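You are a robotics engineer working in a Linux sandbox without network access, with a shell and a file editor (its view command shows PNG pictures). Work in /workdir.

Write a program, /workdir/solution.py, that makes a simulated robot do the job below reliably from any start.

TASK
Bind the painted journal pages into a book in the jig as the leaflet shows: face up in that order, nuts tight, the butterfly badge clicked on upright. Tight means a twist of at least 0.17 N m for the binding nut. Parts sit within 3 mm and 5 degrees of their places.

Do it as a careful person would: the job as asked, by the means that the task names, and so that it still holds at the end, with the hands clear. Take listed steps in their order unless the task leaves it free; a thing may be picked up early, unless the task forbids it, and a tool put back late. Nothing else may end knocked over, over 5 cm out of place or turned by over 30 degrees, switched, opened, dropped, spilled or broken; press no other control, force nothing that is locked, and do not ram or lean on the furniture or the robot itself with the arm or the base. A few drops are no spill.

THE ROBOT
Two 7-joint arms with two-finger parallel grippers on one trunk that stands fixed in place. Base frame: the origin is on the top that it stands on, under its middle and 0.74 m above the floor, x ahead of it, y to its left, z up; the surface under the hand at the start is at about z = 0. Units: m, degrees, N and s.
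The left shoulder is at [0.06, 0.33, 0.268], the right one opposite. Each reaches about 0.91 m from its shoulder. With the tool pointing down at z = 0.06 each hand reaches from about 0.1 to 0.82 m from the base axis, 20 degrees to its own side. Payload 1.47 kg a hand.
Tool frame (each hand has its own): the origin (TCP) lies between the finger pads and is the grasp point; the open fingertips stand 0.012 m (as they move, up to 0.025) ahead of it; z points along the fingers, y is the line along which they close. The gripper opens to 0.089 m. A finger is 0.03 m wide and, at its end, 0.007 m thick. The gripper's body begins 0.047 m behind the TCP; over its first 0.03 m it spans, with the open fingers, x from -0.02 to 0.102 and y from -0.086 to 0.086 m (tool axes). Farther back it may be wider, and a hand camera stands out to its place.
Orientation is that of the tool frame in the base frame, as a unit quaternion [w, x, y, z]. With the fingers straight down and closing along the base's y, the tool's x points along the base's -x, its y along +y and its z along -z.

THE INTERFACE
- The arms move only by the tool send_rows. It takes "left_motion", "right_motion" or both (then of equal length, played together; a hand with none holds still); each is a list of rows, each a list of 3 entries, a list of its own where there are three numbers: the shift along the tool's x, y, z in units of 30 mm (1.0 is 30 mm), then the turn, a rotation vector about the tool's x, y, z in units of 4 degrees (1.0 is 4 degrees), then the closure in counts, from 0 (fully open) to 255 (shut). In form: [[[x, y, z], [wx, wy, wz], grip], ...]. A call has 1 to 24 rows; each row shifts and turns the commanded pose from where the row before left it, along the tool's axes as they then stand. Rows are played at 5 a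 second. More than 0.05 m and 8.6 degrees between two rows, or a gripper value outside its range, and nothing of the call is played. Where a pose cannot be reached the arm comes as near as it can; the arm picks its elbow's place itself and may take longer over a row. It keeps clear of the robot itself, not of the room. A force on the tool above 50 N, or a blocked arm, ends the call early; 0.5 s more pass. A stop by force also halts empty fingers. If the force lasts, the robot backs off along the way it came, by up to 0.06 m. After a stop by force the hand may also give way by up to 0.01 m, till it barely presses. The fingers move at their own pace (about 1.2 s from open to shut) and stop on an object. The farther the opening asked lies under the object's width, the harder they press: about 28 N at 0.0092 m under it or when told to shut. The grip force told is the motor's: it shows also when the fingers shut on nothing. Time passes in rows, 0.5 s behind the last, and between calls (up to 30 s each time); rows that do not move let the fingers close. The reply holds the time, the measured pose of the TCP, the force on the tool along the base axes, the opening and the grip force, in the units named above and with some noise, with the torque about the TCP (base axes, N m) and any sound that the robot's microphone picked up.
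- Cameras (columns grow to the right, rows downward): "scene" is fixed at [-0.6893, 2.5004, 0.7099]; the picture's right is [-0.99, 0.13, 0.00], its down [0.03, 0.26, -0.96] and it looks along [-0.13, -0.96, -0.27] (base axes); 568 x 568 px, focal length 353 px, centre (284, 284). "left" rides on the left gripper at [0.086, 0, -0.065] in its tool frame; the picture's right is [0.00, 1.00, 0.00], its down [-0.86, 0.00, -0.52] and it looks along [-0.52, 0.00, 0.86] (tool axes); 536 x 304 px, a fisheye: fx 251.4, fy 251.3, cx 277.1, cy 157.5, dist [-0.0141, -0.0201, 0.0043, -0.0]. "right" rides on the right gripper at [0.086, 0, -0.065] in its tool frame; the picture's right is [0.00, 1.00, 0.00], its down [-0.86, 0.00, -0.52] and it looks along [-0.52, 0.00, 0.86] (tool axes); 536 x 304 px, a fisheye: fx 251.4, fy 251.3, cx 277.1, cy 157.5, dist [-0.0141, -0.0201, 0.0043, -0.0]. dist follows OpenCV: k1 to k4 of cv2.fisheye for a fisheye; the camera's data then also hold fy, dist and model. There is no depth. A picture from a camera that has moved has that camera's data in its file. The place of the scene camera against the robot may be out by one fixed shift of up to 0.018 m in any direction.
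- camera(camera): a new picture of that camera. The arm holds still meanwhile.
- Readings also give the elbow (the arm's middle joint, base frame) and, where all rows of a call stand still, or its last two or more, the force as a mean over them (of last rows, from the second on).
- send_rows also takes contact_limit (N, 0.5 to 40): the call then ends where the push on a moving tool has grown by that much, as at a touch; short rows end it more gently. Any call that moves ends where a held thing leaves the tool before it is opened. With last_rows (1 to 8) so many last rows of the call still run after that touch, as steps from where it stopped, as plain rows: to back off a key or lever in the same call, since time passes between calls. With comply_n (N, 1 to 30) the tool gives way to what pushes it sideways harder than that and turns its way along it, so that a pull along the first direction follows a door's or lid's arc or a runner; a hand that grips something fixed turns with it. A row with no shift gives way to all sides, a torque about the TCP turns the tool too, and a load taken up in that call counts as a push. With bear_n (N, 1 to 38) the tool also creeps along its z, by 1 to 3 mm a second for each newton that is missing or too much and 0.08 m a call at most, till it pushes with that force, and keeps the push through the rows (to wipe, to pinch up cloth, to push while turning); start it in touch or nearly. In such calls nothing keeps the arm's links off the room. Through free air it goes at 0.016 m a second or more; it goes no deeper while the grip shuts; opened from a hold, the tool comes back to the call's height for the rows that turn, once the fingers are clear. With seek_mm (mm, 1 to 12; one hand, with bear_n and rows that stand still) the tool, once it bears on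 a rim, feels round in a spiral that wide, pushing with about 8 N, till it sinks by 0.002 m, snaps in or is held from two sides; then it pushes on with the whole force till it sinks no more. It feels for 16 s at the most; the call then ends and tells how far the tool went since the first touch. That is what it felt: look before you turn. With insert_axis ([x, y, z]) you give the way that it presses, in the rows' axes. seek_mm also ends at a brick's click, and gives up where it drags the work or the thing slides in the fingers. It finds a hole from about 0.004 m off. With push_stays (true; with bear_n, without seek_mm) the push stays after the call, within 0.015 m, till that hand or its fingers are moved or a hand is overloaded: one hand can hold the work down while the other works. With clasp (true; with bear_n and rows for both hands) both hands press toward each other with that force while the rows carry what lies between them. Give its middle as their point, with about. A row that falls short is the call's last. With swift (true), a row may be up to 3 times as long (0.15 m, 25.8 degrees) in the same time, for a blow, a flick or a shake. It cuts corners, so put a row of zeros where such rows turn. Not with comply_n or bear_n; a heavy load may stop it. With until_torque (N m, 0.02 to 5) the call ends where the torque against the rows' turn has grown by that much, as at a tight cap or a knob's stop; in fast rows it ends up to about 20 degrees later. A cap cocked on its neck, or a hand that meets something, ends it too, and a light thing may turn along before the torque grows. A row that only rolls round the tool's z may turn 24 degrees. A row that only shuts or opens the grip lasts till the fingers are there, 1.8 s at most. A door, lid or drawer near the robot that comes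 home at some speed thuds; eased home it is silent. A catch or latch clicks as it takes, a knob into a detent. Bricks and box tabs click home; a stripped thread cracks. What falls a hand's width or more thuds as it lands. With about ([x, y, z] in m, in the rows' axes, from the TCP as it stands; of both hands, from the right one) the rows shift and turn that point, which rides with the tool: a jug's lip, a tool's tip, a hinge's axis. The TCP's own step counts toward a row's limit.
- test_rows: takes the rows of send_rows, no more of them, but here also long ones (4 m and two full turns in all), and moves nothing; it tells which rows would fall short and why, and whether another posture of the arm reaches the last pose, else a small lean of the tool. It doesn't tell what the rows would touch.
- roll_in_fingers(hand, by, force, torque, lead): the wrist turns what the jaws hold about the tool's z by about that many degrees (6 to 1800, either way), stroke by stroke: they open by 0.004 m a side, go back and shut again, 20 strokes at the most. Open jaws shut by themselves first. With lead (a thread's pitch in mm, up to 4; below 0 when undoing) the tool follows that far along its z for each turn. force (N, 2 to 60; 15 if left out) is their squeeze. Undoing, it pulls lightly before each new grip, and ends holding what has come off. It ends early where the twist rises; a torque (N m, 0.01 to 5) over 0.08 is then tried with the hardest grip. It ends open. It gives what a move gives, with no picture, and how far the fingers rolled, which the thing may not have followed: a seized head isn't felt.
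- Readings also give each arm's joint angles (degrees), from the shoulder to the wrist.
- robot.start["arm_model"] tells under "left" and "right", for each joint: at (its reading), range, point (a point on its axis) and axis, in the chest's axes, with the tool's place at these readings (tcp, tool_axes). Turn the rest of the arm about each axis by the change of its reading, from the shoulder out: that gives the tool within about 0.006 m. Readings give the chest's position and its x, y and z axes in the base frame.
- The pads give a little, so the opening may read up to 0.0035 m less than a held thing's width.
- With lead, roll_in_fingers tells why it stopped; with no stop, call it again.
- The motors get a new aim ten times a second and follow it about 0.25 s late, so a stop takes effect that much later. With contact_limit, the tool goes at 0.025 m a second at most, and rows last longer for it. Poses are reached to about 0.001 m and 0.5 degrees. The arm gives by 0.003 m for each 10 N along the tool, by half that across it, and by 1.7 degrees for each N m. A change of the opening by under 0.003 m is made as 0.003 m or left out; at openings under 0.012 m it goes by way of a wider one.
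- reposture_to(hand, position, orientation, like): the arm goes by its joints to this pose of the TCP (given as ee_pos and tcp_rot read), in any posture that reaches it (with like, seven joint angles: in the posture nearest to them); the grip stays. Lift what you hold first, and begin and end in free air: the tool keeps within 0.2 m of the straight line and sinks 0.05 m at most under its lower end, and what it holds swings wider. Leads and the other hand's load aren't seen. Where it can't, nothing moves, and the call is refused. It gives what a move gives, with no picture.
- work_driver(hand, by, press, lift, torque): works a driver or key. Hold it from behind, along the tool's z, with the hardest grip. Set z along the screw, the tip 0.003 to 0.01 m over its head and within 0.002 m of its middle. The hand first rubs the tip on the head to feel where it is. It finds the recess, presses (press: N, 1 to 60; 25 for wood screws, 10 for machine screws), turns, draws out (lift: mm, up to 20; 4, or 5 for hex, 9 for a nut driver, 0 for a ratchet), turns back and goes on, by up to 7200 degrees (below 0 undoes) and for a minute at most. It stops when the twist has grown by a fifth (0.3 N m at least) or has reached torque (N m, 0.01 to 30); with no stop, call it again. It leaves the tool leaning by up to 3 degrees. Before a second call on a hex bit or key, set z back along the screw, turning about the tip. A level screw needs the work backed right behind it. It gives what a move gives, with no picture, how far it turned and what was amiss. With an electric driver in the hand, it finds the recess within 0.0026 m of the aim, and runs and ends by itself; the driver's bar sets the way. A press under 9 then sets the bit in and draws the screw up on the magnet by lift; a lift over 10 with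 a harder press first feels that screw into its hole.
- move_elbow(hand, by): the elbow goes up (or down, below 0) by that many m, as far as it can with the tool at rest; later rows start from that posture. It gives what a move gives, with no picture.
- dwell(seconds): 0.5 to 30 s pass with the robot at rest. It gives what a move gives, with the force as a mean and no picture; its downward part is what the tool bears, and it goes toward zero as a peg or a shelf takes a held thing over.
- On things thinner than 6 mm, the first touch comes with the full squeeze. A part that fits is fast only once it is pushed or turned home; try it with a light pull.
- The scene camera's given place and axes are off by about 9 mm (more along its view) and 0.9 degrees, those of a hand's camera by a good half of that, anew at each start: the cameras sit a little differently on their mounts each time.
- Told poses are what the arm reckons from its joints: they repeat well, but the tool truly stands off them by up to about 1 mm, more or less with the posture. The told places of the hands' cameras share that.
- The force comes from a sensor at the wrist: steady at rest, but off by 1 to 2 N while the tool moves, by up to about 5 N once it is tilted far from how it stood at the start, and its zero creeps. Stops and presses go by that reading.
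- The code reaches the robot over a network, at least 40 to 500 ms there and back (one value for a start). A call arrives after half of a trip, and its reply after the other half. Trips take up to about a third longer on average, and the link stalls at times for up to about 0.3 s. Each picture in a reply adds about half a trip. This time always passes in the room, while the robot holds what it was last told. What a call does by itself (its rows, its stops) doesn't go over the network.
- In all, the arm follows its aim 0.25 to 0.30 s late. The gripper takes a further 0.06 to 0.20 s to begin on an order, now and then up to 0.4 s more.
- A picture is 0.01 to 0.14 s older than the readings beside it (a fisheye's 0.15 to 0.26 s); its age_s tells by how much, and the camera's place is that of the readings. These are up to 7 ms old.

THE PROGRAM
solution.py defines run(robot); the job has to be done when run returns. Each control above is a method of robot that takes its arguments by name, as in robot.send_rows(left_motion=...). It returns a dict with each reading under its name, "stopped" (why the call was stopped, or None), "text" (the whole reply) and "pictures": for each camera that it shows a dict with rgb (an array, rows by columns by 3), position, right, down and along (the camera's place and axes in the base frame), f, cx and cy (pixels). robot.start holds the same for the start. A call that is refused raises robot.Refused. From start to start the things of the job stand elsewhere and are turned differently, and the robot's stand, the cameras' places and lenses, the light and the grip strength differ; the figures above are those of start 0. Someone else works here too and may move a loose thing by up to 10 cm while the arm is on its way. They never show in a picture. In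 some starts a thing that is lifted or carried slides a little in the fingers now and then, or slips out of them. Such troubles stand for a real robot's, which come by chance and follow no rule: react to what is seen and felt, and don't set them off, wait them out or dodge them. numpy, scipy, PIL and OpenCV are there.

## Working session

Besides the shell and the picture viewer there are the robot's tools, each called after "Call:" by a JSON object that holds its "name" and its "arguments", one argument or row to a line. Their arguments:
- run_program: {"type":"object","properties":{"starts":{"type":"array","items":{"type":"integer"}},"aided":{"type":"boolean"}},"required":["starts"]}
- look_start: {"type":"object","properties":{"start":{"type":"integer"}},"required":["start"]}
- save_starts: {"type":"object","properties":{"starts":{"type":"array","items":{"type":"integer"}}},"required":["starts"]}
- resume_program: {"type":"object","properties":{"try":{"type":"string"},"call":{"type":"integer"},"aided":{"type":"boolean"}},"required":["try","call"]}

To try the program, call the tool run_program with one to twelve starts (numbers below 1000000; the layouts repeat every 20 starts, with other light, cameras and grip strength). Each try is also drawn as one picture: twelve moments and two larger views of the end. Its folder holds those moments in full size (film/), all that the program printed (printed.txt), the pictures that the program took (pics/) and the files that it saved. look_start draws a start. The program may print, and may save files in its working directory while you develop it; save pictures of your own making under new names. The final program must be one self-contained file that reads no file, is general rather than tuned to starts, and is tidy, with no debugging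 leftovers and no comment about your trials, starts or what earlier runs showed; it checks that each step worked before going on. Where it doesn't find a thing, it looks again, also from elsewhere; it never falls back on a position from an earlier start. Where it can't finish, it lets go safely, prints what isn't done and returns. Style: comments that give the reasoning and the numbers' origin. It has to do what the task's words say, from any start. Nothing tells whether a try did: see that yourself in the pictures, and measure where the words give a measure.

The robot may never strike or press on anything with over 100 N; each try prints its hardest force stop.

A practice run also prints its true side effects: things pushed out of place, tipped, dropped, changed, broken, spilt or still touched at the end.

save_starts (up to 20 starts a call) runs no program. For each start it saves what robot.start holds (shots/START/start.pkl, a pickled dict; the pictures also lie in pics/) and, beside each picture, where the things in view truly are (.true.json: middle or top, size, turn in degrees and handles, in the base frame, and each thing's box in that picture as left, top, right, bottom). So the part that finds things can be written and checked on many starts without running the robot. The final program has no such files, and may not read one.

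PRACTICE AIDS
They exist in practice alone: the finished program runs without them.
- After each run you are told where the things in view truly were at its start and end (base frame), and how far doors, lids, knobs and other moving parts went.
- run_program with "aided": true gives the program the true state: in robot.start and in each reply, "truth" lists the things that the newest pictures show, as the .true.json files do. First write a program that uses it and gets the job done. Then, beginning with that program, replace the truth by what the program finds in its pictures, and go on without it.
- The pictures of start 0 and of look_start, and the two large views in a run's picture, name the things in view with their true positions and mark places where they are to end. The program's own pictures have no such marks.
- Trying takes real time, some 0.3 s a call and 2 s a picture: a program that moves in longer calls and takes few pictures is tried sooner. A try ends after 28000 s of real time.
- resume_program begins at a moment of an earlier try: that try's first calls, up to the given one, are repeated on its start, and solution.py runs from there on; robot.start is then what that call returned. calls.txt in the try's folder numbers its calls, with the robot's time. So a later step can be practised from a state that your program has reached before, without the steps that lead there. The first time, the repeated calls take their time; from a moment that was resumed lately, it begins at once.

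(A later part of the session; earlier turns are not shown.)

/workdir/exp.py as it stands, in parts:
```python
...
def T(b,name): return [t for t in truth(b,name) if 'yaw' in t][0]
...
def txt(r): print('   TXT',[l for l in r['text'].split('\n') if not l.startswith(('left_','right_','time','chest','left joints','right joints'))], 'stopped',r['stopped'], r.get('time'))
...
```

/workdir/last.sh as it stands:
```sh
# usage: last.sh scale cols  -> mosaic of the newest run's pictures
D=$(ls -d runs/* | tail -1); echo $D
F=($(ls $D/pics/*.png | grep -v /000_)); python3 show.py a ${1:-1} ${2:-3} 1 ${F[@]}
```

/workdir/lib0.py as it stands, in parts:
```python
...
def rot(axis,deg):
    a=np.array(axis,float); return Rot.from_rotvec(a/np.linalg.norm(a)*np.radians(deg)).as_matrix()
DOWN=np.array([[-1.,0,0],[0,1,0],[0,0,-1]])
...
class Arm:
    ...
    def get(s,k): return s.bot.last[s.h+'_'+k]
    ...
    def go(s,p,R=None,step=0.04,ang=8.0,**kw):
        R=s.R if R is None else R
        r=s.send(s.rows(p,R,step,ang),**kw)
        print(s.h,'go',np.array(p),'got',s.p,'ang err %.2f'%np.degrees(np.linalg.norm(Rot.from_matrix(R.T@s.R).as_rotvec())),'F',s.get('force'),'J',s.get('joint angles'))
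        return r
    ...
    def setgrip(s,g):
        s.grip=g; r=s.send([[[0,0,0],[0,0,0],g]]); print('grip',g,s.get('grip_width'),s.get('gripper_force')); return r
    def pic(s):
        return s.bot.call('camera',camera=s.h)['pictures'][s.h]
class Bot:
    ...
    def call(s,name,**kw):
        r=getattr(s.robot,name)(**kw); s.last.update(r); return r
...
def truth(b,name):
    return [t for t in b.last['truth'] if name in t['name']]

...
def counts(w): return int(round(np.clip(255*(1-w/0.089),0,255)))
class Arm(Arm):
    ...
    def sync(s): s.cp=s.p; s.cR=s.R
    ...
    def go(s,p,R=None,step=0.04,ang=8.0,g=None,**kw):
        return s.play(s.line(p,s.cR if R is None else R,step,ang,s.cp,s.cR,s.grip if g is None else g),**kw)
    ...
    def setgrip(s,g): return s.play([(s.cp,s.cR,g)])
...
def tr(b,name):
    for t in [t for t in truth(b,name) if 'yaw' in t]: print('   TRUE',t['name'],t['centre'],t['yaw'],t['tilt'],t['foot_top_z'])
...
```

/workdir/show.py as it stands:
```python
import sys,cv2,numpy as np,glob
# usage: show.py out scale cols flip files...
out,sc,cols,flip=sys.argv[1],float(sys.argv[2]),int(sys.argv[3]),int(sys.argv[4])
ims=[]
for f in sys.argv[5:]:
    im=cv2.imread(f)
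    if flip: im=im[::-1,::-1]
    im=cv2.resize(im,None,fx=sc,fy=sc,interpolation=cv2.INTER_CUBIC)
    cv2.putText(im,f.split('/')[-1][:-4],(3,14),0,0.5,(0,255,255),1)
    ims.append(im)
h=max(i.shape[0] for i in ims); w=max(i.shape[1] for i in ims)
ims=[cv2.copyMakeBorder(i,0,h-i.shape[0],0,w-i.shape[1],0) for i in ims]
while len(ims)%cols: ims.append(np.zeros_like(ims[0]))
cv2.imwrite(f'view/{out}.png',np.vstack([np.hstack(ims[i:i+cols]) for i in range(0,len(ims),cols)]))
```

View /workdir/view/a.png

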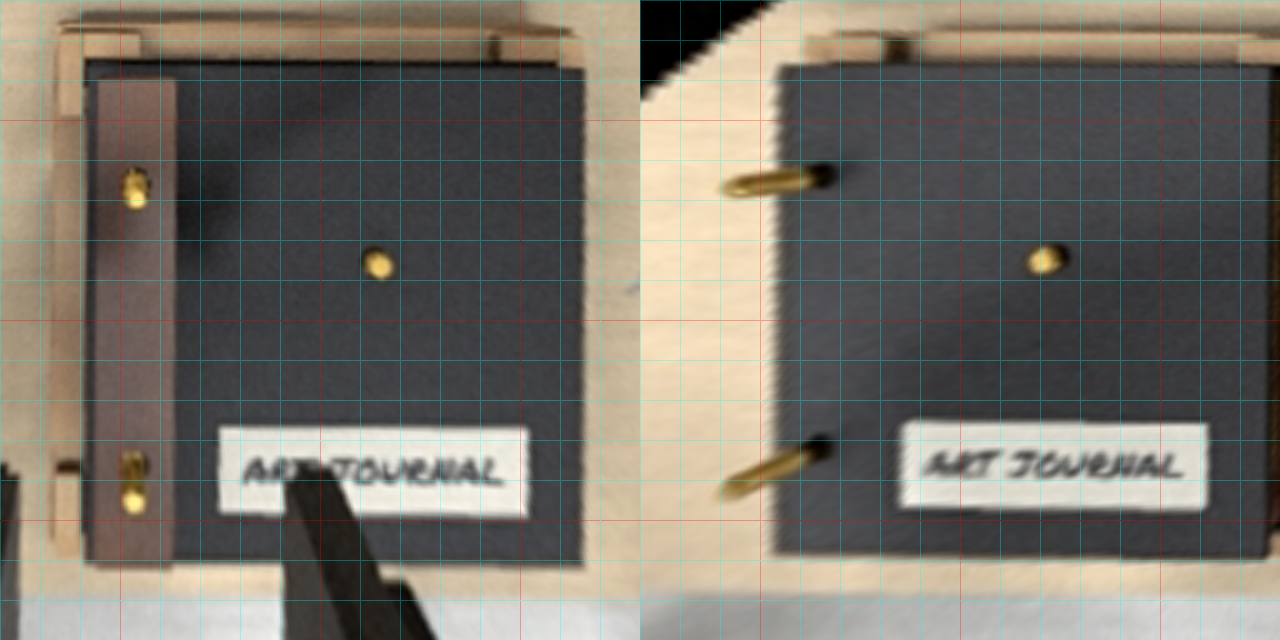

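```bash
cd /workdir; cat > solution.py <<'EOF'
import sys; sys.path.insert(0,'/workdir')
from exp import *
import exp, lib0
def run(robot):
    b=Bot(robot); L=b.L; A=b.Rt
    K=Kin(robot.start,'right'); KL=Kin(robot.start,'left'); J=np.array([0.286,-0.07])
    FAR=rot(Z,180)@DOWN
    A.grip=counts(0.045)
    def st(): print('  ',A.p,A.get('force'),A.get('torque'),A.get('joint angles'),A.get('grip_width'))
    for n,post,tq in (([0.273,0.188],[0.322,-0.0185],0.25),([0.219,0.174],[0.25,-0.0185],0.4)):
        A.go(n+[0.11],FAR,g=counts(0.045)); A.pic()
        A.go(n+[0.0115+0.024],step=0.01,contact_limit=4)
        A.setgrip(255)
        A.go(n+[0.11]);  A.go(post+[0.11]); 
        N=[t for t in truth(b,'nut') if t['centre'][2]>0.08][0]
        A.go(A.cp+(post+[0.069])-np.array(N['centre']),step=0.01)
        r=A.go(A.cp+0.002*X*(tq>0.3)); 
        r=b.call('send_rows',right_motion=[[[0,0,0],[0,0,0],255]]*3,bear_n=6,seek_mm=4); txt(r); st(); tr(b,'nut')
        for i in range(4):
            r=b.call('roll_in_fingers',hand='right',by=1800,force=15,torque=tq,lead=1.0); txt(r); tr(b,'nut'); st()
            if 'rolled: 1800' not in r['text']: break
        r=b.call('roll_in_fingers',hand='right',by=90,force=15,torque=tq,lead=1.0); txt(r); tr(b,'nut'); st()
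        A.sync(); A.setgrip(255); A.pic()
        r=b.call('send_rows',right_motion=[[[0,0,0],[0,0,0.25],255]]*20,until_torque=0.2); txt(r); st(); tr(b,'nut')
        A.sync(); A.setgrip(counts(0.045)); st()
        A.go(A.cp+0.05*Z); A.pic()
    R=rot(Z,-55)@FAR
    A.go([0.395,0.022,0.11],R,g=counts(0.065)); A.setgrip(A.grip); A.pic(); tr(b,'badge')
    A.go([0.395,0.022,0.0125+0.022],step=0.01,contact_limit=4); A.pic()
    A.setgrip(255); tr(b,'badge'); st()
    A.go([0.395,0.022,0.11]); A.pic()
    A.go([0.299,-0.080,0.11],FAR); A.setgrip(255); A.pic(); tr(b,'badge')
    A.go(A.cp+[0.299,-0.080,0.059]-np.array(T(b,'badge')['centre']),step=0.01); A.pic(); tr(b,'badge')
    r=A.go(A.cp-0.010*Z,step=0.001,contact_limit=3); tr(b,'badge'); st()
    for f in (5,10,15,20):
        r=b.call('send_rows',right_motion=[[[0,0,0],[0,0,0],255]]*10,bear_n=f); txt(r); st(); tr(b,'badge')
    A.sync(); A.pic(); A.setgrip(counts(0.065)); A.go(A.cp+0.05*Z); A.pic(); tr(b,'badge')
EOF
```

```text
(no output)
```

Call:
{"name": "resume_program", "arguments": {
  "try": "013_start0",
  "call": 211,
  "aided": true
}}

```text
start 0: the program crashed; ended at 259 s after 6 calls; force stops 0; side effects: none; picture: runs/015_start0/film.png
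truly, at the start (base frame, m): red painted page middle [0.253, -0.405, 0.03], turned -86.0 degrees; yellow butterfly page middle [0.409, 0.265, 0.03], turned -93.0 degrees; teal painted page middle [0.253, 0.265, 0.03], turned -88.0 degrees; white intention page middle [0.409, 0.11, 0.03], turned -95.0 degrees; front cover middle [0.409, -0.405, 0.033], turned -87.0 degrees; spine strip middle [0.266, -0.24, 0.022], turned -90.0 degrees; binding nut middle [0.219, 0.174, 0.015], turned -76.0 degrees; binding nut middle [0.273, 0.188, 0.015], turned -111.0 degrees; butterfly badge middle [0.395, 0.022, 0.015], turned -145.0 degrees; small blue canvas middle [0.591, -0.58, 0.009], turned -86.0 degrees; back cover middle [0.286, -0.07, 0.044], turned -90.0 degrees; binding board middle [0.331, -0.07, 0.018], turned -90.0 degrees; binding leaflet middle [0.598, -0.07, 0.133], turned -90.0 degrees
truly, at the end (base frame, m): red painted page middle [0.286, -0.071, 0.033], turned -90.0 degrees; yellow butterfly page middle [0.285, -0.07, 0.036], turned -90.0 degrees; teal painted page middle [0.286, -0.07, 0.038], turned -90.0 degrees; white intention page middle [0.286, -0.07, 0.04], turned -90.0 degrees; front cover middle [0.286, -0.071, 0.045], turned -90.0 degrees; spine strip middle [0.286, -0.018, 0.047], turned -90.0 degrees; binding nut middle [0.219, 0.174, 0.015], turned -76.0 degrees; binding nut middle [0.277, 0.166, 0.015], turned -104.0 degrees; butterfly badge middle [0.395, 0.022, 0.015], turned -145.0 degrees; back cover middle [0.286, -0.07, 0.044], turned -90.0 degrees; binding board middle [0.331, -0.07, 0.018], turned -90.0 degrees; yellow brush cloth middle [0.311, 0.477, 0.021], its own corners [[0.232, 0.393, 0.004], [0.315, 0.458, 0.001],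 [0.359, 0.563, 0.001], [0.201, 0.465, 0.001]], 23% lying open; binding leaflet middle [0.598, -0.07, 0.133], turned -90.0 degrees; small green canvas middle [0.591, 0.42, 0.009], turned -176.0 degrees
   >> ['stopped in row 3 (right hand): the held thing left the tool; the commanded pose is now the measured one']
   resync [-0.0264  0.1122  0.    ]
Traceback (most recent call last):
  File "solution.py", line 15, in run
    N=[t for t in truth(b,'nut') if t['centre'][2]>0.08][0]
      ~~~~~~~~~~~~~~~~~~~~~~~~~~~~~~~~~~~~~~~~~~~~~~~~~~^^^
IndexError: list index out of range
```

```bash
cd /workdir
python3 - <<'EOF'
s=open('/workdir/solution.py').read()
old=s[s.index("        A.go(n+[0.11],FAR"):s.index("        N=[t for t")]
new='''        while True:
            A.go(n+[0.11],FAR,g=counts(0.045)); A.pic()
            A.go(n+[0.0115+0.024],step=0.01,contact_limit=4)
            A.setgrip(255)
            A.go(n+[0.11]);  A.go(post+[0.11]); 
            if A.get('grip_width')>0.02: break
            A.pic(); n=min((t['centre'][:2] for t in truth(b,'nut')),key=lambda c:np.hypot(c[0]-n[0],c[1]-n[1]))
'''
open('/workdir/solution.py','w').write(s.replace(old,new))
EOF
```

```text
(no output)
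```

Call:
{"name": "resume_program", "arguments": {
  "try": "013_start0",
  "call": 211,
  "aided": true
}}

```text
start 0: the program ran to its end; ended at 513 s after 63 calls; force stops 0; side effects: none; picture: runs/016_start0/film.png
truly, at the start (base frame, m): red painted page middle [0.253, -0.405, 0.03], turned -86.0 degrees; yellow butterfly page middle [0.409, 0.265, 0.03], turned -93.0 degrees; teal painted page middle [0.253, 0.265, 0.03], turned -88.0 degrees; white intention page middle [0.409, 0.11, 0.03], turned -95.0 degrees; front cover middle [0.409, -0.405, 0.033], turned -87.0 degrees; spine strip middle [0.266, -0.24, 0.022], turned -90.0 degrees; binding nut middle [0.219, 0.174, 0.015], turned -76.0 degrees; binding nut middle [0.273, 0.188, 0.015], turned -111.0 degrees; butterfly badge middle [0.395, 0.022, 0.015], turned -145.0 degrees; small blue canvas middle [0.591, -0.58, 0.009], turned -86.0 degrees; back cover middle [0.286, -0.07, 0.044], turned -90.0 degrees; binding board middle [0.331, -0.07, 0.018], turned -90.0 degrees; binding leaflet middle [0.598, -0.07, 0.133], turned -90.0 degrees
truly, at the end (base frame, m): red painted page middle [0.286, -0.071, 0.033], turned -90.0 degrees; yellow butterfly page middle [0.285, -0.07, 0.036], turned -90.0 degrees; teal painted page middle [0.286, -0.07, 0.038], turned -90.0 degrees; white intention page middle [0.285, -0.07, 0.04], turned -90.0 degrees; front cover middle [0.286, -0.071, 0.045], turned -90.0 degrees; spine strip middle [0.286, -0.018, 0.047], turned -90.0 degrees; binding nut middle [0.25, -0.018, 0.058], turned -105.0 degrees; binding nut middle [0.322, -0.018, 0.058], turned -137.0 degrees; butterfly badge middle [0.395, 0.022, 0.015], turned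 -145.0 degrees; back cover middle [0.286, -0.07, 0.044], turned -90.0 degrees; binding board middle [0.331, -0.07, 0.018], turned -90.0 degrees; yellow brush cloth middle [0.311, 0.477, 0.021], its own corners [[0.232, 0.393, 0.004], [0.315, 0.458, 0.001], [0.359, 0.563, 0.001], [0.201, 0.465, 0.001]], 23% lying open; binding leaflet middle [0.598, -0.07, 0.133], turned -90.0 degrees; small green canvas middle [0.591, 0.42, 0.009], turned -176.0 degrees
 [23.6, -4.3, 35.3, 148.9, 5.4, 35.4, 155.0] 0.0355
   TXT ['fingers rolled: 90.0', 'strokes: 2'] stopped None 471.8
   TRUE binding nut [0.25, -0.017, 0.058] -85.0 0 [0.053, 0.064]
   TRUE binding nut [0.322, -0.017, 0.058] -137.0 0 [0.053, 0.064]
   [ 0.2501 -0.0168  0.0775] [0.1, 0.1, -0.5] [-0.03, 0.01, 0.0] [25.1, -4.1, 33.7, 149.0, 5.5, 35.0, 124.6] 0.0355
   TXT [] stopped None 478.0
   [ 0.2499 -0.0174  0.0775] [0.4, 0.0, -0.4] [0.04, -0.01, 0.02] [23.9, -4.3, 34.9, 149.1, 5.7, 35.0, 144.6] 0.023
   TRUE binding nut [0.25, -0.018, 0.058] -105.0 0 [0.053, 0.064]
   TRUE binding nut [0.322, -0.018, 0.058] -137.0 0 [0.053, 0.064]
   [ 0.2501 -0.0172  0.0776] [0.0, 0.0, -0.4] [-0.02, 0.0, 0.01] [23.9, -4.3, 34.9, 149.1, 5.7, 35.1, 144.6] 0.0456
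   TRUE butterfly badge [0.395, 0.022, 0.015] -145.0 0 [0.009, 0.02]
   >> ["stopped in row 8 (right hand): the force on the tool changed by as much as was asked; the commanded pose now lies on the row's line, as far along as the tool got"]
   resync [0.0001 0.0006 0.0145]
   TRUE butterfly badge [0.395, 0.022, 0.015] -145.0 0 [0.009, 0.02]
   [0.395  0.0224 0.0489] [0.0, -0.1, -0.5] [-0.01, -0.01, 0.0] [21.8, 21.2, 24.8, 124.4, -14.5, 37.0, 111.9] 0.0
   TRUE butterfly badge [0.395, 0.022, 0.015] -145.0 0 [0.009, 0.02]
   TRUE butterfly badge [0.395, 0.022, 0.015] -145.0 0 [0.009, 0.02]
   TRUE butterfly badge [0.395, 0.022, 0.015] -145.0 0 [0.009, 0.02]
   [ 0.2037 -0.1826  0.1445] [0.1, -0.1, -0.4] [-0.01, 0.0, 0.01] [29.3, -57.3, 18.0, 171.9, 16.6, 64.9, 32.1] 0.0
   TXT [] stopped None 501.6
   [ 0.2035 -0.1824  0.1212] [0.2, 0.1, -0.6] [-0.04, 0.02, 0.01] [30.1, -54.6, 19.4, 174.8, 18.2, 59.4, 32.1] 0.0
   TRUE butterfly badge [0.395, 0.022, 0.015] -145.0 0 [0.009, 0.02]
   TXT [] stopped None 504.3
   [ 0.2038 -0.1827  0.0777] [0.1, -0.1, -0.4] [-0.01, 0.02, 0.01] [31.3, -45.4, 21.9, 179.0, 21.4, 46.3, 31.9] 0.0
   TRUE butterfly badge [0.395, 0.022, 0.015] -145.0 0 [0.009, 0.02]
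   TXT [] stopped None 506.9
   [ 0.2038 -0.1828  0.0332] [-5.8, -6.0, 19.1] [-0.16, 0.06, 0.02] [31.6, -29.5, 24.2, 180.8, 24.4, 28.9, 31.3] 0.0
   TRUE butterfly badge [0.395, 0.022, 0.015] -145.0 0 [0.009, 0.02]
   TXT [] stopped None 509.5
   [ 0.2038 -0.1828  0.0332] [-5.4, -6.1, 18.6] [-0.16, 0.07, 0.01] [31.6, -29.5, 24.2, 180.8, 24.4, 28.9, 31.3] 0.0
   TRUE butterfly badge [0.395, 0.022, 0.015] -145.0 0 [0.009, 0.02]
   resync [ 0.      0.0001 -0.0047]
   TRUE butterfly badge [0.395, 0.022, 0.015] -145.0 0 [0.009, 0.02]
```

```bash
cd /workdir; grep -v badge runs/016_start0/printed.txt | head -50 | cut -c1-330; bash last.sh 0.8 3
```

```text
   TXT ['the right tool went since the first touch: [0.0011, 0.0002, -0.0001]', 'stopped in row 3 (right hand): it sank and bears again, or is held from two sides; the commanded pose is now the measured one'] stopped stopped in row 3 (right hand): it sank and bears again, or is held from two sides; the commanded pose is now the 
   [ 0.3234 -0.0174  0.0823] [0.2, -0.5, 0.7] [0.0, 0.05, -0.02] [52.1, 2.8, -2.3, 140.6, 0.4, 36.7, 49.6] 0.0238
   TRUE binding nut [0.219, 0.174, 0.015] -76.0 0 [0.009, 0.02]
   TRUE binding nut [0.323, -0.017, 0.061] -109.0 0 [0.056, 0.067]
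   TXT ['fingers rolled: 1000.0', 'strokes: 7'] stopped None 329.3
   TRUE binding nut [0.219, 0.174, 0.015] -76.0 0 [0.009, 0.02]
   TRUE binding nut [0.322, -0.017, 0.058] -28.0 0 [0.053, 0.064]
   [ 0.322  -0.0171  0.079 ] [0.2, -0.2, -0.2] [0.03, 0.02, 0.0] [35.6, 2.9, 14.4, 141.5, -1.7, 35.1, 152.1] 0.0355
   TXT ['fingers rolled: 90.0', 'strokes: 2'] stopped None 350.0
   TRUE binding nut [0.219, 0.174, 0.015] -76.0 0 [0.009, 0.02]
   TRUE binding nut [0.322, -0.017, 0.058] -117.0 0 [0.053, 0.064]
   [ 0.3217 -0.0176  0.0783] [0.2, 0.1, -0.2] [-0.03, 0.01, 0.0] [33.8, 3.1, 16.3, 141.4, -2.2, 35.3, 122.4] 0.0355
   TXT [] stopped None 356.2
   [ 0.3216 -0.0178  0.0782] [0.4, -0.2, -0.2] [0.01, 0.04, 0.01] [34.4, 3.1, 15.7, 141.5, -1.9, 35.2, 142.1] 0.023
   TRUE binding nut [0.219, 0.174, 0.015] -76.0 0 [0.009, 0.02]
   TRUE binding nut [0.322, -0.017, 0.058] -137.0 0 [0.053, 0.064]
   [ 0.3216 -0.0178  0.0781] [0.6, -0.1, -0.4] [0.0, 0.08, 0.0] [34.4, 3.1, 15.7, 141.5, -1.9, 35.2, 142.1] 0.0456
   >> ['stopped in row 4 (right hand): the held thing left the tool; the commanded pose is now the measured one']
   resync [-0.0073  0.0482  0.0006]
   TXT ['the right tool went since the first touch: [-0.0019, 0.0015, -0.004]', 'stopped in row 3 (right hand): it sank and bears again, or is held from two sides; the commanded pose is now the measured one'] stopped stopped in row 3 (right hand): it sank and bears again, or is held from two sides; the commanded pose is now the 
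   [ 0.251  -0.0169  0.0819] [0.2, -0.2, 0.2] [0.08, 0.06, 0.0] [31.9, -4.2, 27.0, 148.3, 3.5, 36.5, 55.8] 0.023
   TRUE binding nut [0.25, -0.017, 0.061] -75.0 0 [0.056, 0.067]
   TRUE binding nut [0.322, -0.017, 0.058] -137.0 0 [0.053, 0.064]
   TXT ['fingers rolled: 1000.0', 'strokes: 7'] stopped None 451.2
   TRUE binding nut [0.25, -0.017, 0.058] 5.0 0 [0.053, 0.064]
   TRUE binding nut [0.322, -0.017, 0.058] -137.0 0 [0.053, 0.064]
   [ 0.2502 -0.0174  0.0784] [-0.2, -0.1, -0.4] [-0.01, -0.03, 0.0] [23.6, -4.3, 35.3, 148.9, 5.4, 35.4, 155.0] 0.0355
   TXT ['fingers rolled: 90.0', 'strokes: 2'] stopped None 471.8
   TRUE binding nut [0.25, -0.017, 0.058] -85.0 0 [0.053, 0.064]
   TRUE binding nut [0.322, -0.017, 0.058] -137.0 0 [0.053, 0.064]
   [ 0.2501 -0.0168  0.0775] [0.1, 0.1, -0.5] [-0.03, 0.01, 0.0] [25.1, -4.1, 33.7, 149.0, 5.5, 35.0, 124.6] 0.0355
   TXT [] stopped None 478.0
   [ 0.2499 -0.0174  0.0775] [0.4, 0.0, -0.4] [0.04, -0.01, 0.02] [23.9, -4.3, 34.9, 149.1, 5.7, 35.0, 144.6] 0.023
   TRUE binding nut [0.25, -0.018, 0.058] -105.0 0 [0.053, 0.064]
   TRUE binding nut [0.322, -0.018, 0.058] -137.0 0 [0.053, 0.064]
   [ 0.2501 -0.0172  0.0776] [0.0, 0.0, -0.4] [-0.02, 0.0, 0.01] [23.9, -4.3, 34.9, 149.1, 5.7, 35.1, 144.6] 0.0456
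   >> ["stopped in row 8 (right hand): the force on the tool changed by as much as was asked; the commanded pose now lies on the row's line, as far along as the tool got"]
   resync [0.0001 0.0006 0.0145]
   [0.395  0.0224 0.0489] [0.0, -0.1, -0.5] [-0.01, -0.01, 0.0] [21.8, 21.2, 24.8, 124.4, -14.5, 37.0, 111.9] 0.0
   [ 0.2037 -0.1826  0.1445] [0.1, -0.1, -0.4] [-0.01, 0.0, 0.01] [29.3, -57.3, 18.0, 171.9, 16.6, 64.9, 32.1] 0.0
   TXT [] stopped None 501.6
   [ 0.2035 -0.1824  0.1212] [0.2, 0.1, -0.6] [-0.04, 0.02, 0.01] [30.1, -54.6, 19.4, 174.8, 18.2, 59.4, 32.1] 0.0
   TXT [] stopped None 504.3
   [ 0.2038 -0.1827  0.0777] [0.1, -0.1, -0.4] [-0.01, 0.02, 0.01] [31.3, -45.4, 21.9, 179.0, 21.4, 46.3, 31.9] 0.0
   TXT [] stopped None 506.9
   [ 0.2038 -0.1828  0.0332] [-5.8, -6.0, 19.1] [-0.16, 0.06, 0.02] [31.6, -29.5, 24.2, 180.8, 24.4, 28.9, 31.3] 0.0
   TXT [] stopped None 509.5
   [ 0.2038 -0.1828  0.0332] [-5.4, -6.1, 18.6] [-0.16, 0.07, 0.01] [31.6, -29.5, 24.2, 180.8, 24.4, 28.9, 31.3] 0.0
   resync [ 0.      0.0001 -0.0047]
runs/016_start0
```

View /workdir/view/a.png

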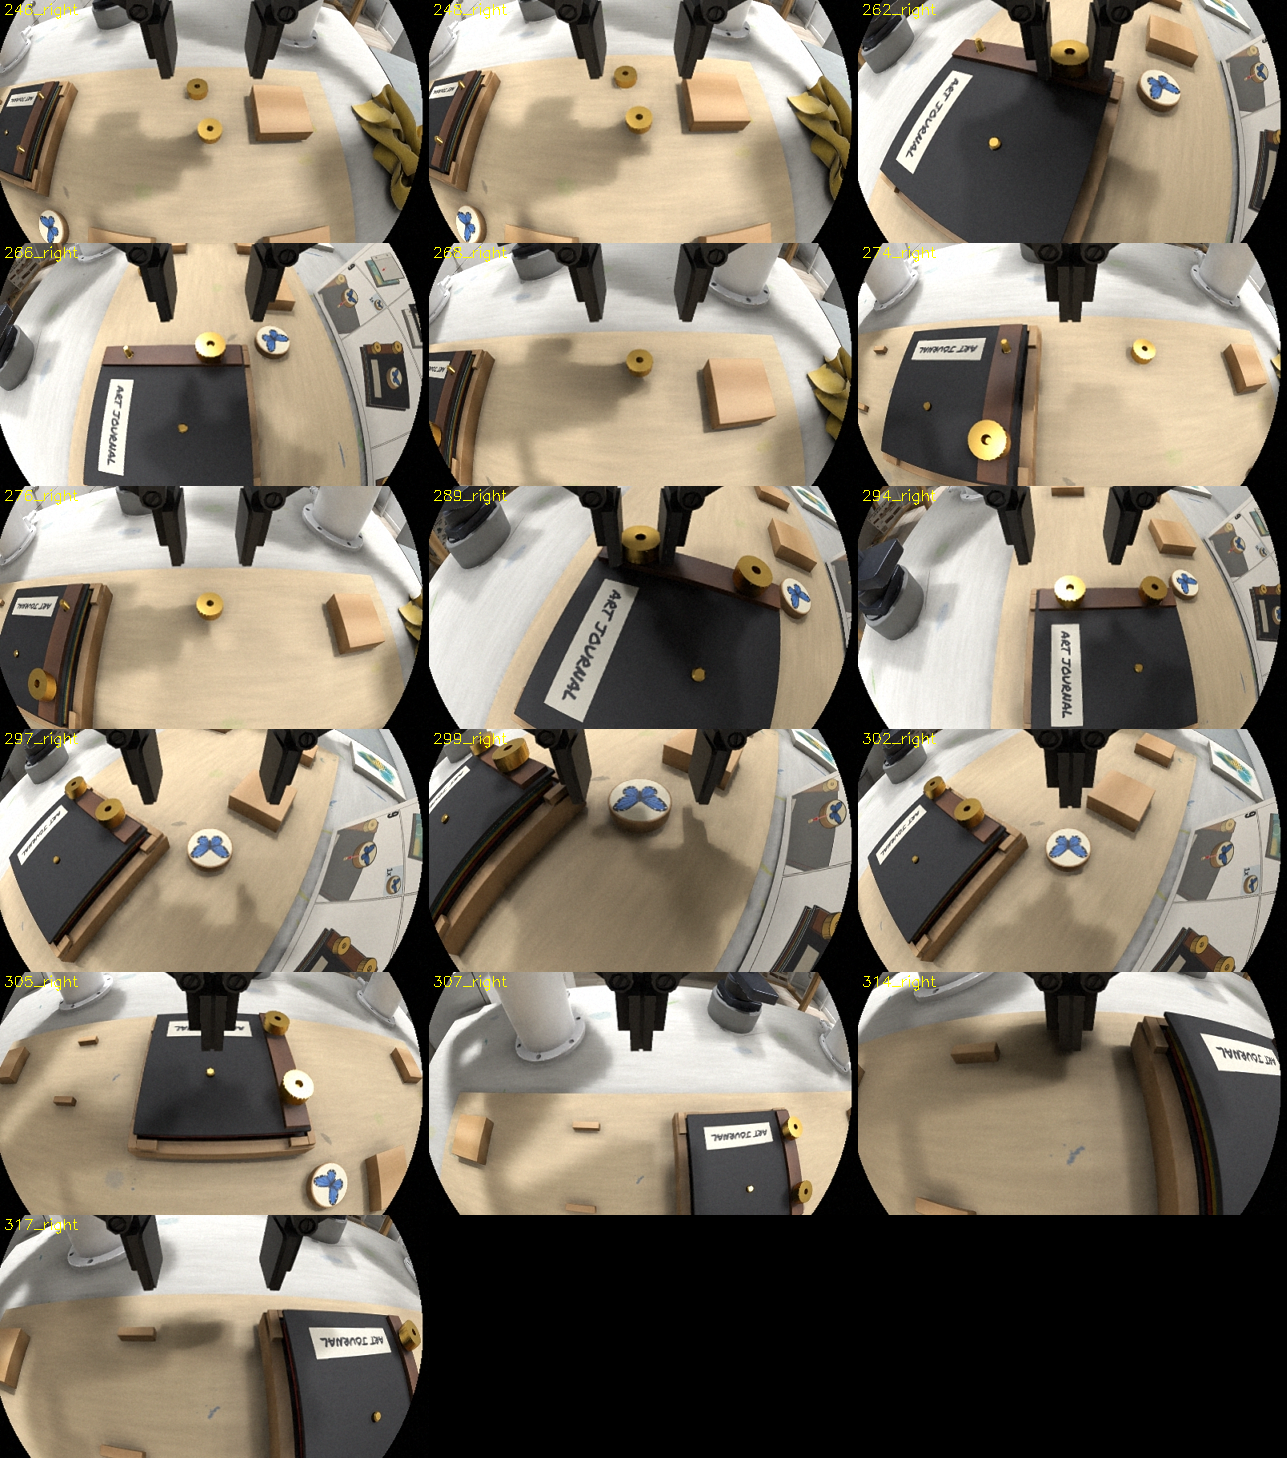

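```bash
cd /workdir; python3 - <<'EOF'
s=open('/workdir/solution.py').read()
s=s.replace("if 'rolled: 1800' not in r['text']: break","if len([l for l in r['text'].split('\\n') if not l.startswith(('left_','right_','time','chest','left joints','right joints'))])>2: break")
s=s.replace("R=rot(Z,-55)@FAR","R=rot(Z,20)@FAR").replace("A.go([0.299,-0.080,0.11],FAR)","A.go([0.299,-0.080,0.11],rot(Z,75)@FAR)").replace("counts(0.065)","counts(0.056)")
s=s.replace("    A.go([0.395,0.022,0.11],R,g","    A.go([0.395,0.022,0.11],FAR)\n    A.go([0.395,0.022,0.11],R,g")
s=s.replace("    A.go(A.cp+[0.299,-0.080,0.059]","    if A.get('grip_width')<0.03: return\n    A.go(A.cp+[0.299,-0.080,0.059]")
open('/workdir/solution.py','w').write(s)
EOF
```

```text
(no output)
```

Call:
{"name": "resume_program", "arguments": {
  "try": "013_start0",
  "call": 211,
  "aided": true
}}

```text
start 0: the program ran to its end; ended at 689 s after 61 calls; force stops 0; side effects: none; picture: runs/017_start0/film.png
truly, at the start (base frame, m): red painted page middle [0.253, -0.405, 0.03], turned -86.0 degrees; yellow butterfly page middle [0.409, 0.265, 0.03], turned -93.0 degrees; teal painted page middle [0.253, 0.265, 0.03], turned -88.0 degrees; white intention page middle [0.409, 0.11, 0.03], turned -95.0 degrees; front cover middle [0.409, -0.405, 0.033], turned -87.0 degrees; spine strip middle [0.266, -0.24, 0.022], turned -90.0 degrees; binding nut middle [0.219, 0.174, 0.015], turned -76.0 degrees; binding nut middle [0.273, 0.188, 0.015], turned -111.0 degrees; butterfly badge middle [0.395, 0.022, 0.015], turned -145.0 degrees; small blue canvas middle [0.591, -0.58, 0.009], turned -86.0 degrees; back cover middle [0.286, -0.07, 0.044], turned -90.0 degrees; binding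 board middle [0.331, -0.07, 0.018], turned -90.0 degrees; binding leaflet middle [0.598, -0.07, 0.133], turned -90.0 degrees
truly, at the end (base frame, m): red painted page middle [0.287, -0.07, 0.033], turned -90.0 degrees; yellow butterfly page middle [0.286, -0.069, 0.036], turned -90.0 degrees; teal painted page middle [0.286, -0.069, 0.038], turned -90.0 degrees; white intention page middle [0.286, -0.069, 0.041], turned -90.0 degrees; front cover middle [0.286, -0.07, 0.045], turned -90.0 degrees; spine strip middle [0.287, -0.017, 0.047], turned -90.0 degrees; binding nut middle [0.25, -0.017, 0.055], turned -101.0 degrees; binding nut middle [0.322, -0.017, 0.055], turned -128.0 degrees; butterfly badge middle [0.301, -0.079, 0.052], turned -91.0 degrees; back cover middle [0.286, -0.069, 0.044], turned -90.0 degrees; binding board middle [0.331, -0.07, 0.018], turned -90.0 degrees; yellow brush cloth middle [0.311, 0.477, 0.021], its own corners [[0.232, 0.393, 0.004], [0.315, 0.458, 0.001], [0.359, 0.563, 0.001], [0.201, 0.465, 0.001]], 23% lying open; binding leaflet middle [0.598, -0.07, 0.133], turned -90.0 degrees; small green canvas middle [0.591, 0.42, 0.009], turned -176.0 degrees
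.0 0 [0.05, 0.061]
   [ 0.2503 -0.0175  0.075 ] [0.2, 0.3, -0.6] [-0.07, 0.02, 0.02] [6.2, -5.8, 53.4, 149.8, 8.2, 33.6, 147.7] 0.0367
   TXT ['stopped in row 3 (right hand): the torque grew by the amount asked; the commanded pose is now the measured one'] stopped stopped in row 3 (right hand): the torque grew by the amount asked; the commanded pose is now the measured one 653.9
   [ 0.2503 -0.0174  0.075 ] [0.0, 0.3, -0.6] [-0.03, 0.01, -0.08] [6.2, -5.8, 53.5, 149.8, 8.2, 33.6, 148.2] 0.0238
   TRUE binding nut [0.25, -0.017, 0.055] -102.0 0 [0.05, 0.061]
   TRUE binding nut [0.322, -0.018, 0.055] -128.0 0 [0.05, 0.061]
   [ 0.2503 -0.0174  0.075 ] [0.1, 0.2, -0.5] [-0.07, 0.0, 0.02] [6.2, -5.8, 53.4, 149.8, 8.2, 33.6, 147.7] 0.0449
   TRUE butterfly badge [0.395, 0.022, 0.015] -145.0 0 [0.009, 0.02]
   TRUE butterfly badge [0.394, 0.023, 0.015] -145.0 0 [0.009, 0.02]
   [0.3948 0.0231 0.0348] [0.2, 0.0, -0.3] [-0.03, 0.02, 0.01] [7.4, 27.4, 39.4, 123.7, -28.5, 37.8, 46.4] 0.0417
   TRUE butterfly badge [0.299, -0.079, 0.09] -90.0 0 [0.085, 0.096]
   TRUE butterfly badge [0.299, -0.08, 0.059] -90.0 0 [0.054, 0.065]
   >> ["stopped in row 10 (right hand): the force on the tool changed by as much as was asked; the commanded pose now lies on the row's line, as far along as the tool got"]
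   resync [0.0014 0.0009 0.0028]
   TRUE butterfly badge [0.3, -0.08, 0.052] -90.0 0 [0.046, 0.057]
   [ 0.3004 -0.0801  0.0718] [0.8, 0.4, 0.4] [-0.05, 0.03, 0.02] [-4.3, -10.0, 52.3, 153.4, 14.6, 33.3, -39.9] 0.0417
   TXT [] stopped None 678.1
   [ 0.3003 -0.0798  0.0717] [1.0, 0.4, 4.4] [-0.07, 0.01, 0.02] [-4.2, -10.1, 52.3, 153.6, 14.7, 33.1, -39.9] 0.0417
   TRUE butterfly badge [0.3, -0.08, 0.052] -90.0 0 [0.046, 0.057]
   TXT [] stopped None 680.7
   [ 0.3007 -0.0795  0.0715] [-0.6, -1.1, 10.0] [-0.07, 0.06, 0.02] [-4.4, -9.8, 52.4, 153.4, 14.4, 33.0, -39.6] 0.0417
   TRUE butterfly badge [0.301, -0.08, 0.051] -90.0 0 [0.046, 0.057]
   TXT [] stopped None 683.3
   [ 0.3013 -0.0792  0.0702] [-1.0, -1.8, 14.7] [-0.1, 0.08, 0.02] [-4.6, -9.3, 52.6, 153.4, 13.9, 32.5, -39.2] 0.0417
   TRUE butterfly badge [0.301, -0.079, 0.051] -91.0 0 [0.046, 0.057]
   TXT [] stopped None 686.0
   [ 0.3019 -0.0785  0.0688] [-2.9, -4.7, 21.4] [-0.2, 0.17, 0.05] [-4.9, -8.7, 52.8, 153.3, 13.1, 32.4, -38.7] 0.0417
   TRUE butterfly badge [0.302, -0.079, 0.051] -90.0 0 [0.045, 0.057]
   resync [-0.0019 -0.0017 -0.0074]
   TRUE butterfly badge [0.301, -0.079, 0.052] -91.0 0 [0.046, 0.057]
```

```bash
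cd /workdir; cat runs/017_start0/printed.txt | grep -v "0.219, 0.174" | cut -c1-300
```

```text
   TXT ['the right tool went since the first touch: [-0.001, 0.001, -0.0008]'] stopped None 279.8
   [ 0.3223 -0.0167  0.0812] [10.5, -9.5, 7.0] [-0.24, -0.11, 0.0] [51.8, 2.9, -1.6, 140.6, -0.5, 36.6, 54.6] 0.023
   TRUE binding nut [0.321, -0.017, 0.061] -110.0 0 [0.056, 0.067]
   TXT ['fingers rolled: 1000.0', 'strokes: 7'] stopped None 342.3
   TRUE binding nut [0.322, -0.017, 0.058] -29.0 0 [0.053, 0.064]
   [ 0.3215 -0.0171  0.0792] [0.2, 0.2, -0.3] [-0.03, 0.01, 0.0] [35.8, 2.9, 14.3, 141.4, -1.4, 35.4, 155.2] 0.0355
   TXT ['fingers rolled: 900.0', 'strokes: 6'] stopped None 402.6
   TRUE binding nut [0.322, -0.017, 0.056] 151.0 0 [0.05, 0.061]
   [ 0.3212 -0.0176  0.0765] [0.3, 0.1, -0.3] [-0.04, 0.04, 0.0] [32.1, 3.4, 18.1, 141.5, -2.9, 35.0, 157.0] 0.0355
   TXT ['fingers rolled: 258.0', 'strokes: 4', 'stopped: the twist at the wrist rose to the torque asked for'] stopped the twist at the wrist rose to the torque asked for 437.0
   TRUE binding nut [0.322, -0.017, 0.055] -127.0 0 [0.05, 0.061]
   [ 0.3216 -0.0173  0.0755] [0.1, 0.0, -0.6] [-0.02, 0.01, 0.0] [25.7, 3.7, 24.4, 141.6, -3.5, 34.7, 17.9] 0.0355
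   TXT ['fingers rolled: 1.0', 'strokes: 2', 'stopped: the twist at the wrist rose to the torque asked for'] stopped the twist at the wrist rose to the torque asked for 448.7
   TRUE binding nut [0.322, -0.018, 0.055] -128.0 0 [0.05, 0.061]
   [ 0.322  -0.0175  0.0753] [0.0, -0.3, -0.5] [0.03, 0.01, 0.0] [25.8, 3.7, 24.2, 141.6, -3.6, 34.6, 20.5] 0.0355
   TXT ['stopped in row 3 (right hand): the torque grew by the amount asked; the commanded pose is now the measured one'] stopped stopped in row 3 (right hand): the torque grew by the amount asked; the commanded pose is now the measured one 451.3
   [ 0.3223 -0.0175  0.0753] [0.1, 0.2, -0.4] [0.01, -0.01, -0.05] [25.9, 3.7, 24.1, 141.6, -3.6, 34.6, 21.3] 0.0238
   TRUE binding nut [0.322, -0.018, 0.055] -128.0 0 [0.05, 0.061]
   [ 0.3223 -0.0176  0.0753] [-0.1, -0.2, -0.3] [0.01, -0.02, 0.0] [25.8, 3.7, 24.2, 141.6, -3.6, 34.6, 20.8] 0.0445
   TXT ['the right tool went since the first touch: [-0.0023, 0.0001, -0.0039]', 'stopped in row 3 (right hand): it sank and bears again, or is held from two sides; the commanded pose is now the measured one'] stopped stopped in row 3 (right hand): it sank and bears again, or is held from two sides;
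   [ 0.2493 -0.017   0.0819] [-0.3, -0.3, 0.0] [0.01, 0.01, -0.01] [32.5, -4.9, 26.7, 149.1, 3.8, 35.6, 55.3] 0.023
   TRUE binding nut [0.25, -0.017, 0.061] -74.0 0 [0.056, 0.067]
   TRUE binding nut [0.322, -0.017, 0.055] -128.0 0 [0.05, 0.061]
   TXT ['fingers rolled: 1000.0', 'strokes: 7'] stopped None 537.3
   TRUE binding nut [0.25, -0.017, 0.058] 5.0 0 [0.053, 0.064]
   TRUE binding nut [0.322, -0.017, 0.055] -128.0 0 [0.05, 0.061]
   [ 0.2497 -0.0181  0.0782] [0.1, -0.3, -0.2] [0.03, 0.0, 0.01] [22.9, -5.1, 36.1, 149.8, 6.5, 34.2, 153.5] 0.0355
   TXT ['fingers rolled: 900.0', 'strokes: 6'] stopped None 597.6
   TRUE binding nut [0.249, -0.018, 0.056] -174.0 0 [0.05, 0.061]
   TRUE binding nut [0.321, -0.018, 0.055] -128.0 0 [0.05, 0.061]
   [ 0.2493 -0.0183  0.0761] [0.1, 0.0, -0.4] [-0.03, 0.01, 0.02] [20.5, -5.4, 38.9, 150.7, 6.4, 32.6, 154.0] 0.0355
   TXT ['fingers rolled: 286.0', 'strokes: 4', 'stopped: it turns too hard, or the strokes slip, at about 0.35 N m'] stopped it turns too hard, or the strokes slip, at about 0.35 N m 635.4
   TRUE binding nut [0.25, -0.017, 0.055] -97.0 0 [0.05, 0.061]
   TRUE binding nut [0.322, -0.017, 0.055] -128.0 0 [0.05, 0.061]
   [ 0.2502 -0.018   0.0754] [-0.1, 0.2, -0.5] [-0.07, -0.02, 0.01] [22.9, -4.7, 36.3, 150.2, 5.1, 33.1, 120.0] 0.0359
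   TXT ['fingers rolled: 90.0', 'strokes: 2'] stopped None 651.3
   TRUE binding nut [0.25, -0.017, 0.055] -102.0 0 [0.05, 0.061]
   TRUE binding nut [0.322, -0.018, 0.055] -128.0 0 [0.05, 0.061]
   [ 0.2503 -0.0175  0.075 ] [0.2, 0.3, -0.6] [-0.07, 0.02, 0.02] [6.2, -5.8, 53.4, 149.8, 8.2, 33.6, 147.7] 0.0367
   TXT ['stopped in row 3 (right hand): the torque grew by the amount asked; the commanded pose is now the measured one'] stopped stopped in row 3 (right hand): the torque grew by the amount asked; the commanded pose is now the measured one 653.9
   [ 0.2503 -0.0174  0.075 ] [0.0, 0.3, -0.6] [-0.03, 0.01, -0.08] [6.2, -5.8, 53.5, 149.8, 8.2, 33.6, 148.2] 0.0238
   TRUE binding nut [0.25, -0.017, 0.055] -102.0 0 [0.05, 0.061]
   TRUE binding nut [0.322, -0.018, 0.055] -128.0 0 [0.05, 0.061]
   [ 0.2503 -0.0174  0.075 ] [0.1, 0.2, -0.5] [-0.07, 0.0, 0.02] [6.2, -5.8, 53.4, 149.8, 8.2, 33.6, 147.7] 0.0449
   TRUE butterfly badge [0.395, 0.022, 0.015] -145.0 0 [0.009, 0.02]
   TRUE butterfly badge [0.394, 0.023, 0.015] -145.0 0 [0.009, 0.02]
   [0.3948 0.0231 0.0348] [0.2, 0.0, -0.3] [-0.03, 0.02, 0.01] [7.4, 27.4, 39.4, 123.7, -28.5, 37.8, 46.4] 0.0417
   TRUE butterfly badge [0.299, -0.079, 0.09] -90.0 0 [0.085, 0.096]
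   TRUE butterfly badge [0.299, -0.08, 0.059] -90.0 0 [0.054, 0.065]
   >> ["stopped in row 10 (right hand): the force on the tool changed by as much as was asked; the commanded pose now lies on the row's line, as far along as the tool got"]
   resync [0.0014 0.0009 0.0028]
   TRUE butterfly badge [0.3, -0.08, 0.052] -90.0 0 [0.046, 0.057]
   [ 0.3004 -0.0801  0.0718] [0.8, 0.4, 0.4] [-0.05, 0.03, 0.02] [-4.3, -10.0, 52.3, 153.4, 14.6, 33.3, -39.9] 0.0417
   TXT [] stopped None 678.1
   [ 0.3003 -0.0798  0.0717] [1.0, 0.4, 4.4] [-0.07, 0.01, 0.02] [-4.2, -10.1, 52.3, 153.6, 14.7, 33.1, -39.9] 0.0417
   TRUE butterfly badge [0.3, -0.08, 0.052] -90.0 0 [0.046, 0.057]
   TXT [] stopped None 680.7
   [ 0.3007 -0.0795  0.0715] [-0.6, -1.1, 10.0] [-0.07, 0.06, 0.02] [-4.4, -9.8, 52.4, 153.4, 14.4, 33.0, -39.6] 0.0417
   TRUE butterfly badge [0.301, -0.08, 0.051] -90.0 0 [0.046, 0.057]
   TXT [] stopped None 683.3
   [ 0.3013 -0.0792  0.0702] [-1.0, -1.8, 14.7] [-0.1, 0.08, 0.02] [-4.6, -9.3, 52.6, 153.4, 13.9, 32.5, -39.2] 0.0417
   TRUE butterfly badge [0.301, -0.079, 0.051] -91.0 0 [0.046, 0.057]
   TXT [] stopped None 686.0
   [ 0.3019 -0.0785  0.0688] [-2.9, -4.7, 21.4] [-0.2, 0.17, 0.05] [-4.9, -8.7, 52.8, 153.3, 13.1, 32.4, -38.7] 0.0417
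   TRUE butterfly badge [0.302, -0.079, 0.051] -90.0 0 [0.045, 0.057]
   resync [-0.0019 -0.0017 -0.0074]
   TRUE butterfly badge [0.301, -0.079, 0.052] -91.0 0 [0.046, 0.057]
```

```bash
cd /workdir
cat > solution.py <<'EOF'
import sys; sys.path.insert(0,'/workdir')
from exp import *
import exp, lib0
def run(robot):
    b=Bot(robot); L=b.L; A=b.Rt
    K=Kin(robot.start,'right'); KL=Kin(robot.start,'left'); J=np.array([0.286,-0.07])
    FAR=rot(Z,180)@DOWN
    A.grip=counts(0.045)
    def st(): print('  ',A.p,A.get('force'),A.get('torque'),A.get('grip_width'))
    R=rot(Z,20)@FAR
    A.go([0.395,0.022,0.11],R,g=counts(0.056)); A.setgrip(A.grip); A.pic(); tr(b,'badge')
    A.go([0.395,0.022,0.0125+0.022],step=0.01,contact_limit=4); A.pic()
    A.setgrip(255); tr(b,'badge'); st()
    A.go([0.395,0.022,0.11]); A.pic()
    A.go([0.299,-0.080,0.11],rot(Z,75)@FAR); A.setgrip(255); A.pic(); tr(b,'badge')
    if A.get('grip_width')<0.03: return
    A.go(A.cp+[0.301,-0.080,0.059]-np.array(T(b,'badge')['centre']),step=0.01); A.pic(); tr(b,'badge')
    r=A.go(A.cp-0.010*Z,step=0.001,contact_limit=3); tr(b,'badge'); st()
    A.setgrip(counts(0.056)); tr(b,'badge'); A.pic(); A.go(A.cp+0.025*Z);  A.setgrip(255); A.pic()
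    r=A.go(A.cp-0.020*Z,step=0.002,contact_limit=3); tr(b,'badge'); st()
    for f in (5,10,14,18,22,26,30,35):
        r=b.call('send_rows',right_motion=[[[0,0,0],[0,0,0],255]]*10,bear_n=f); txt(r); st(); tr(b,'badge'); print([k for k in r if not k.startswith(('left','right'))])
    A.sync(); A.go(A.cp+0.05*Z); A.pic(); tr(b,'badge'); tr(b,'front')
    A.setgrip(counts(0.056)); A.go(A.cp*[1,1,0]+0.072*Z,step=0.01); A.setgrip(255); 
    r=A.go(A.cp+0.003*Z,step=0.001,contact_limit=3); tr(b,'badge'); tr(b,'front'); st()
    r=b.call('send_rows',right_motion=[[[0,0,0],[0,0,0.25],255]]*10,until_torque=0.1); txt(r); st(); tr(b,'badge')
EOF
```

```text
(no output)
```

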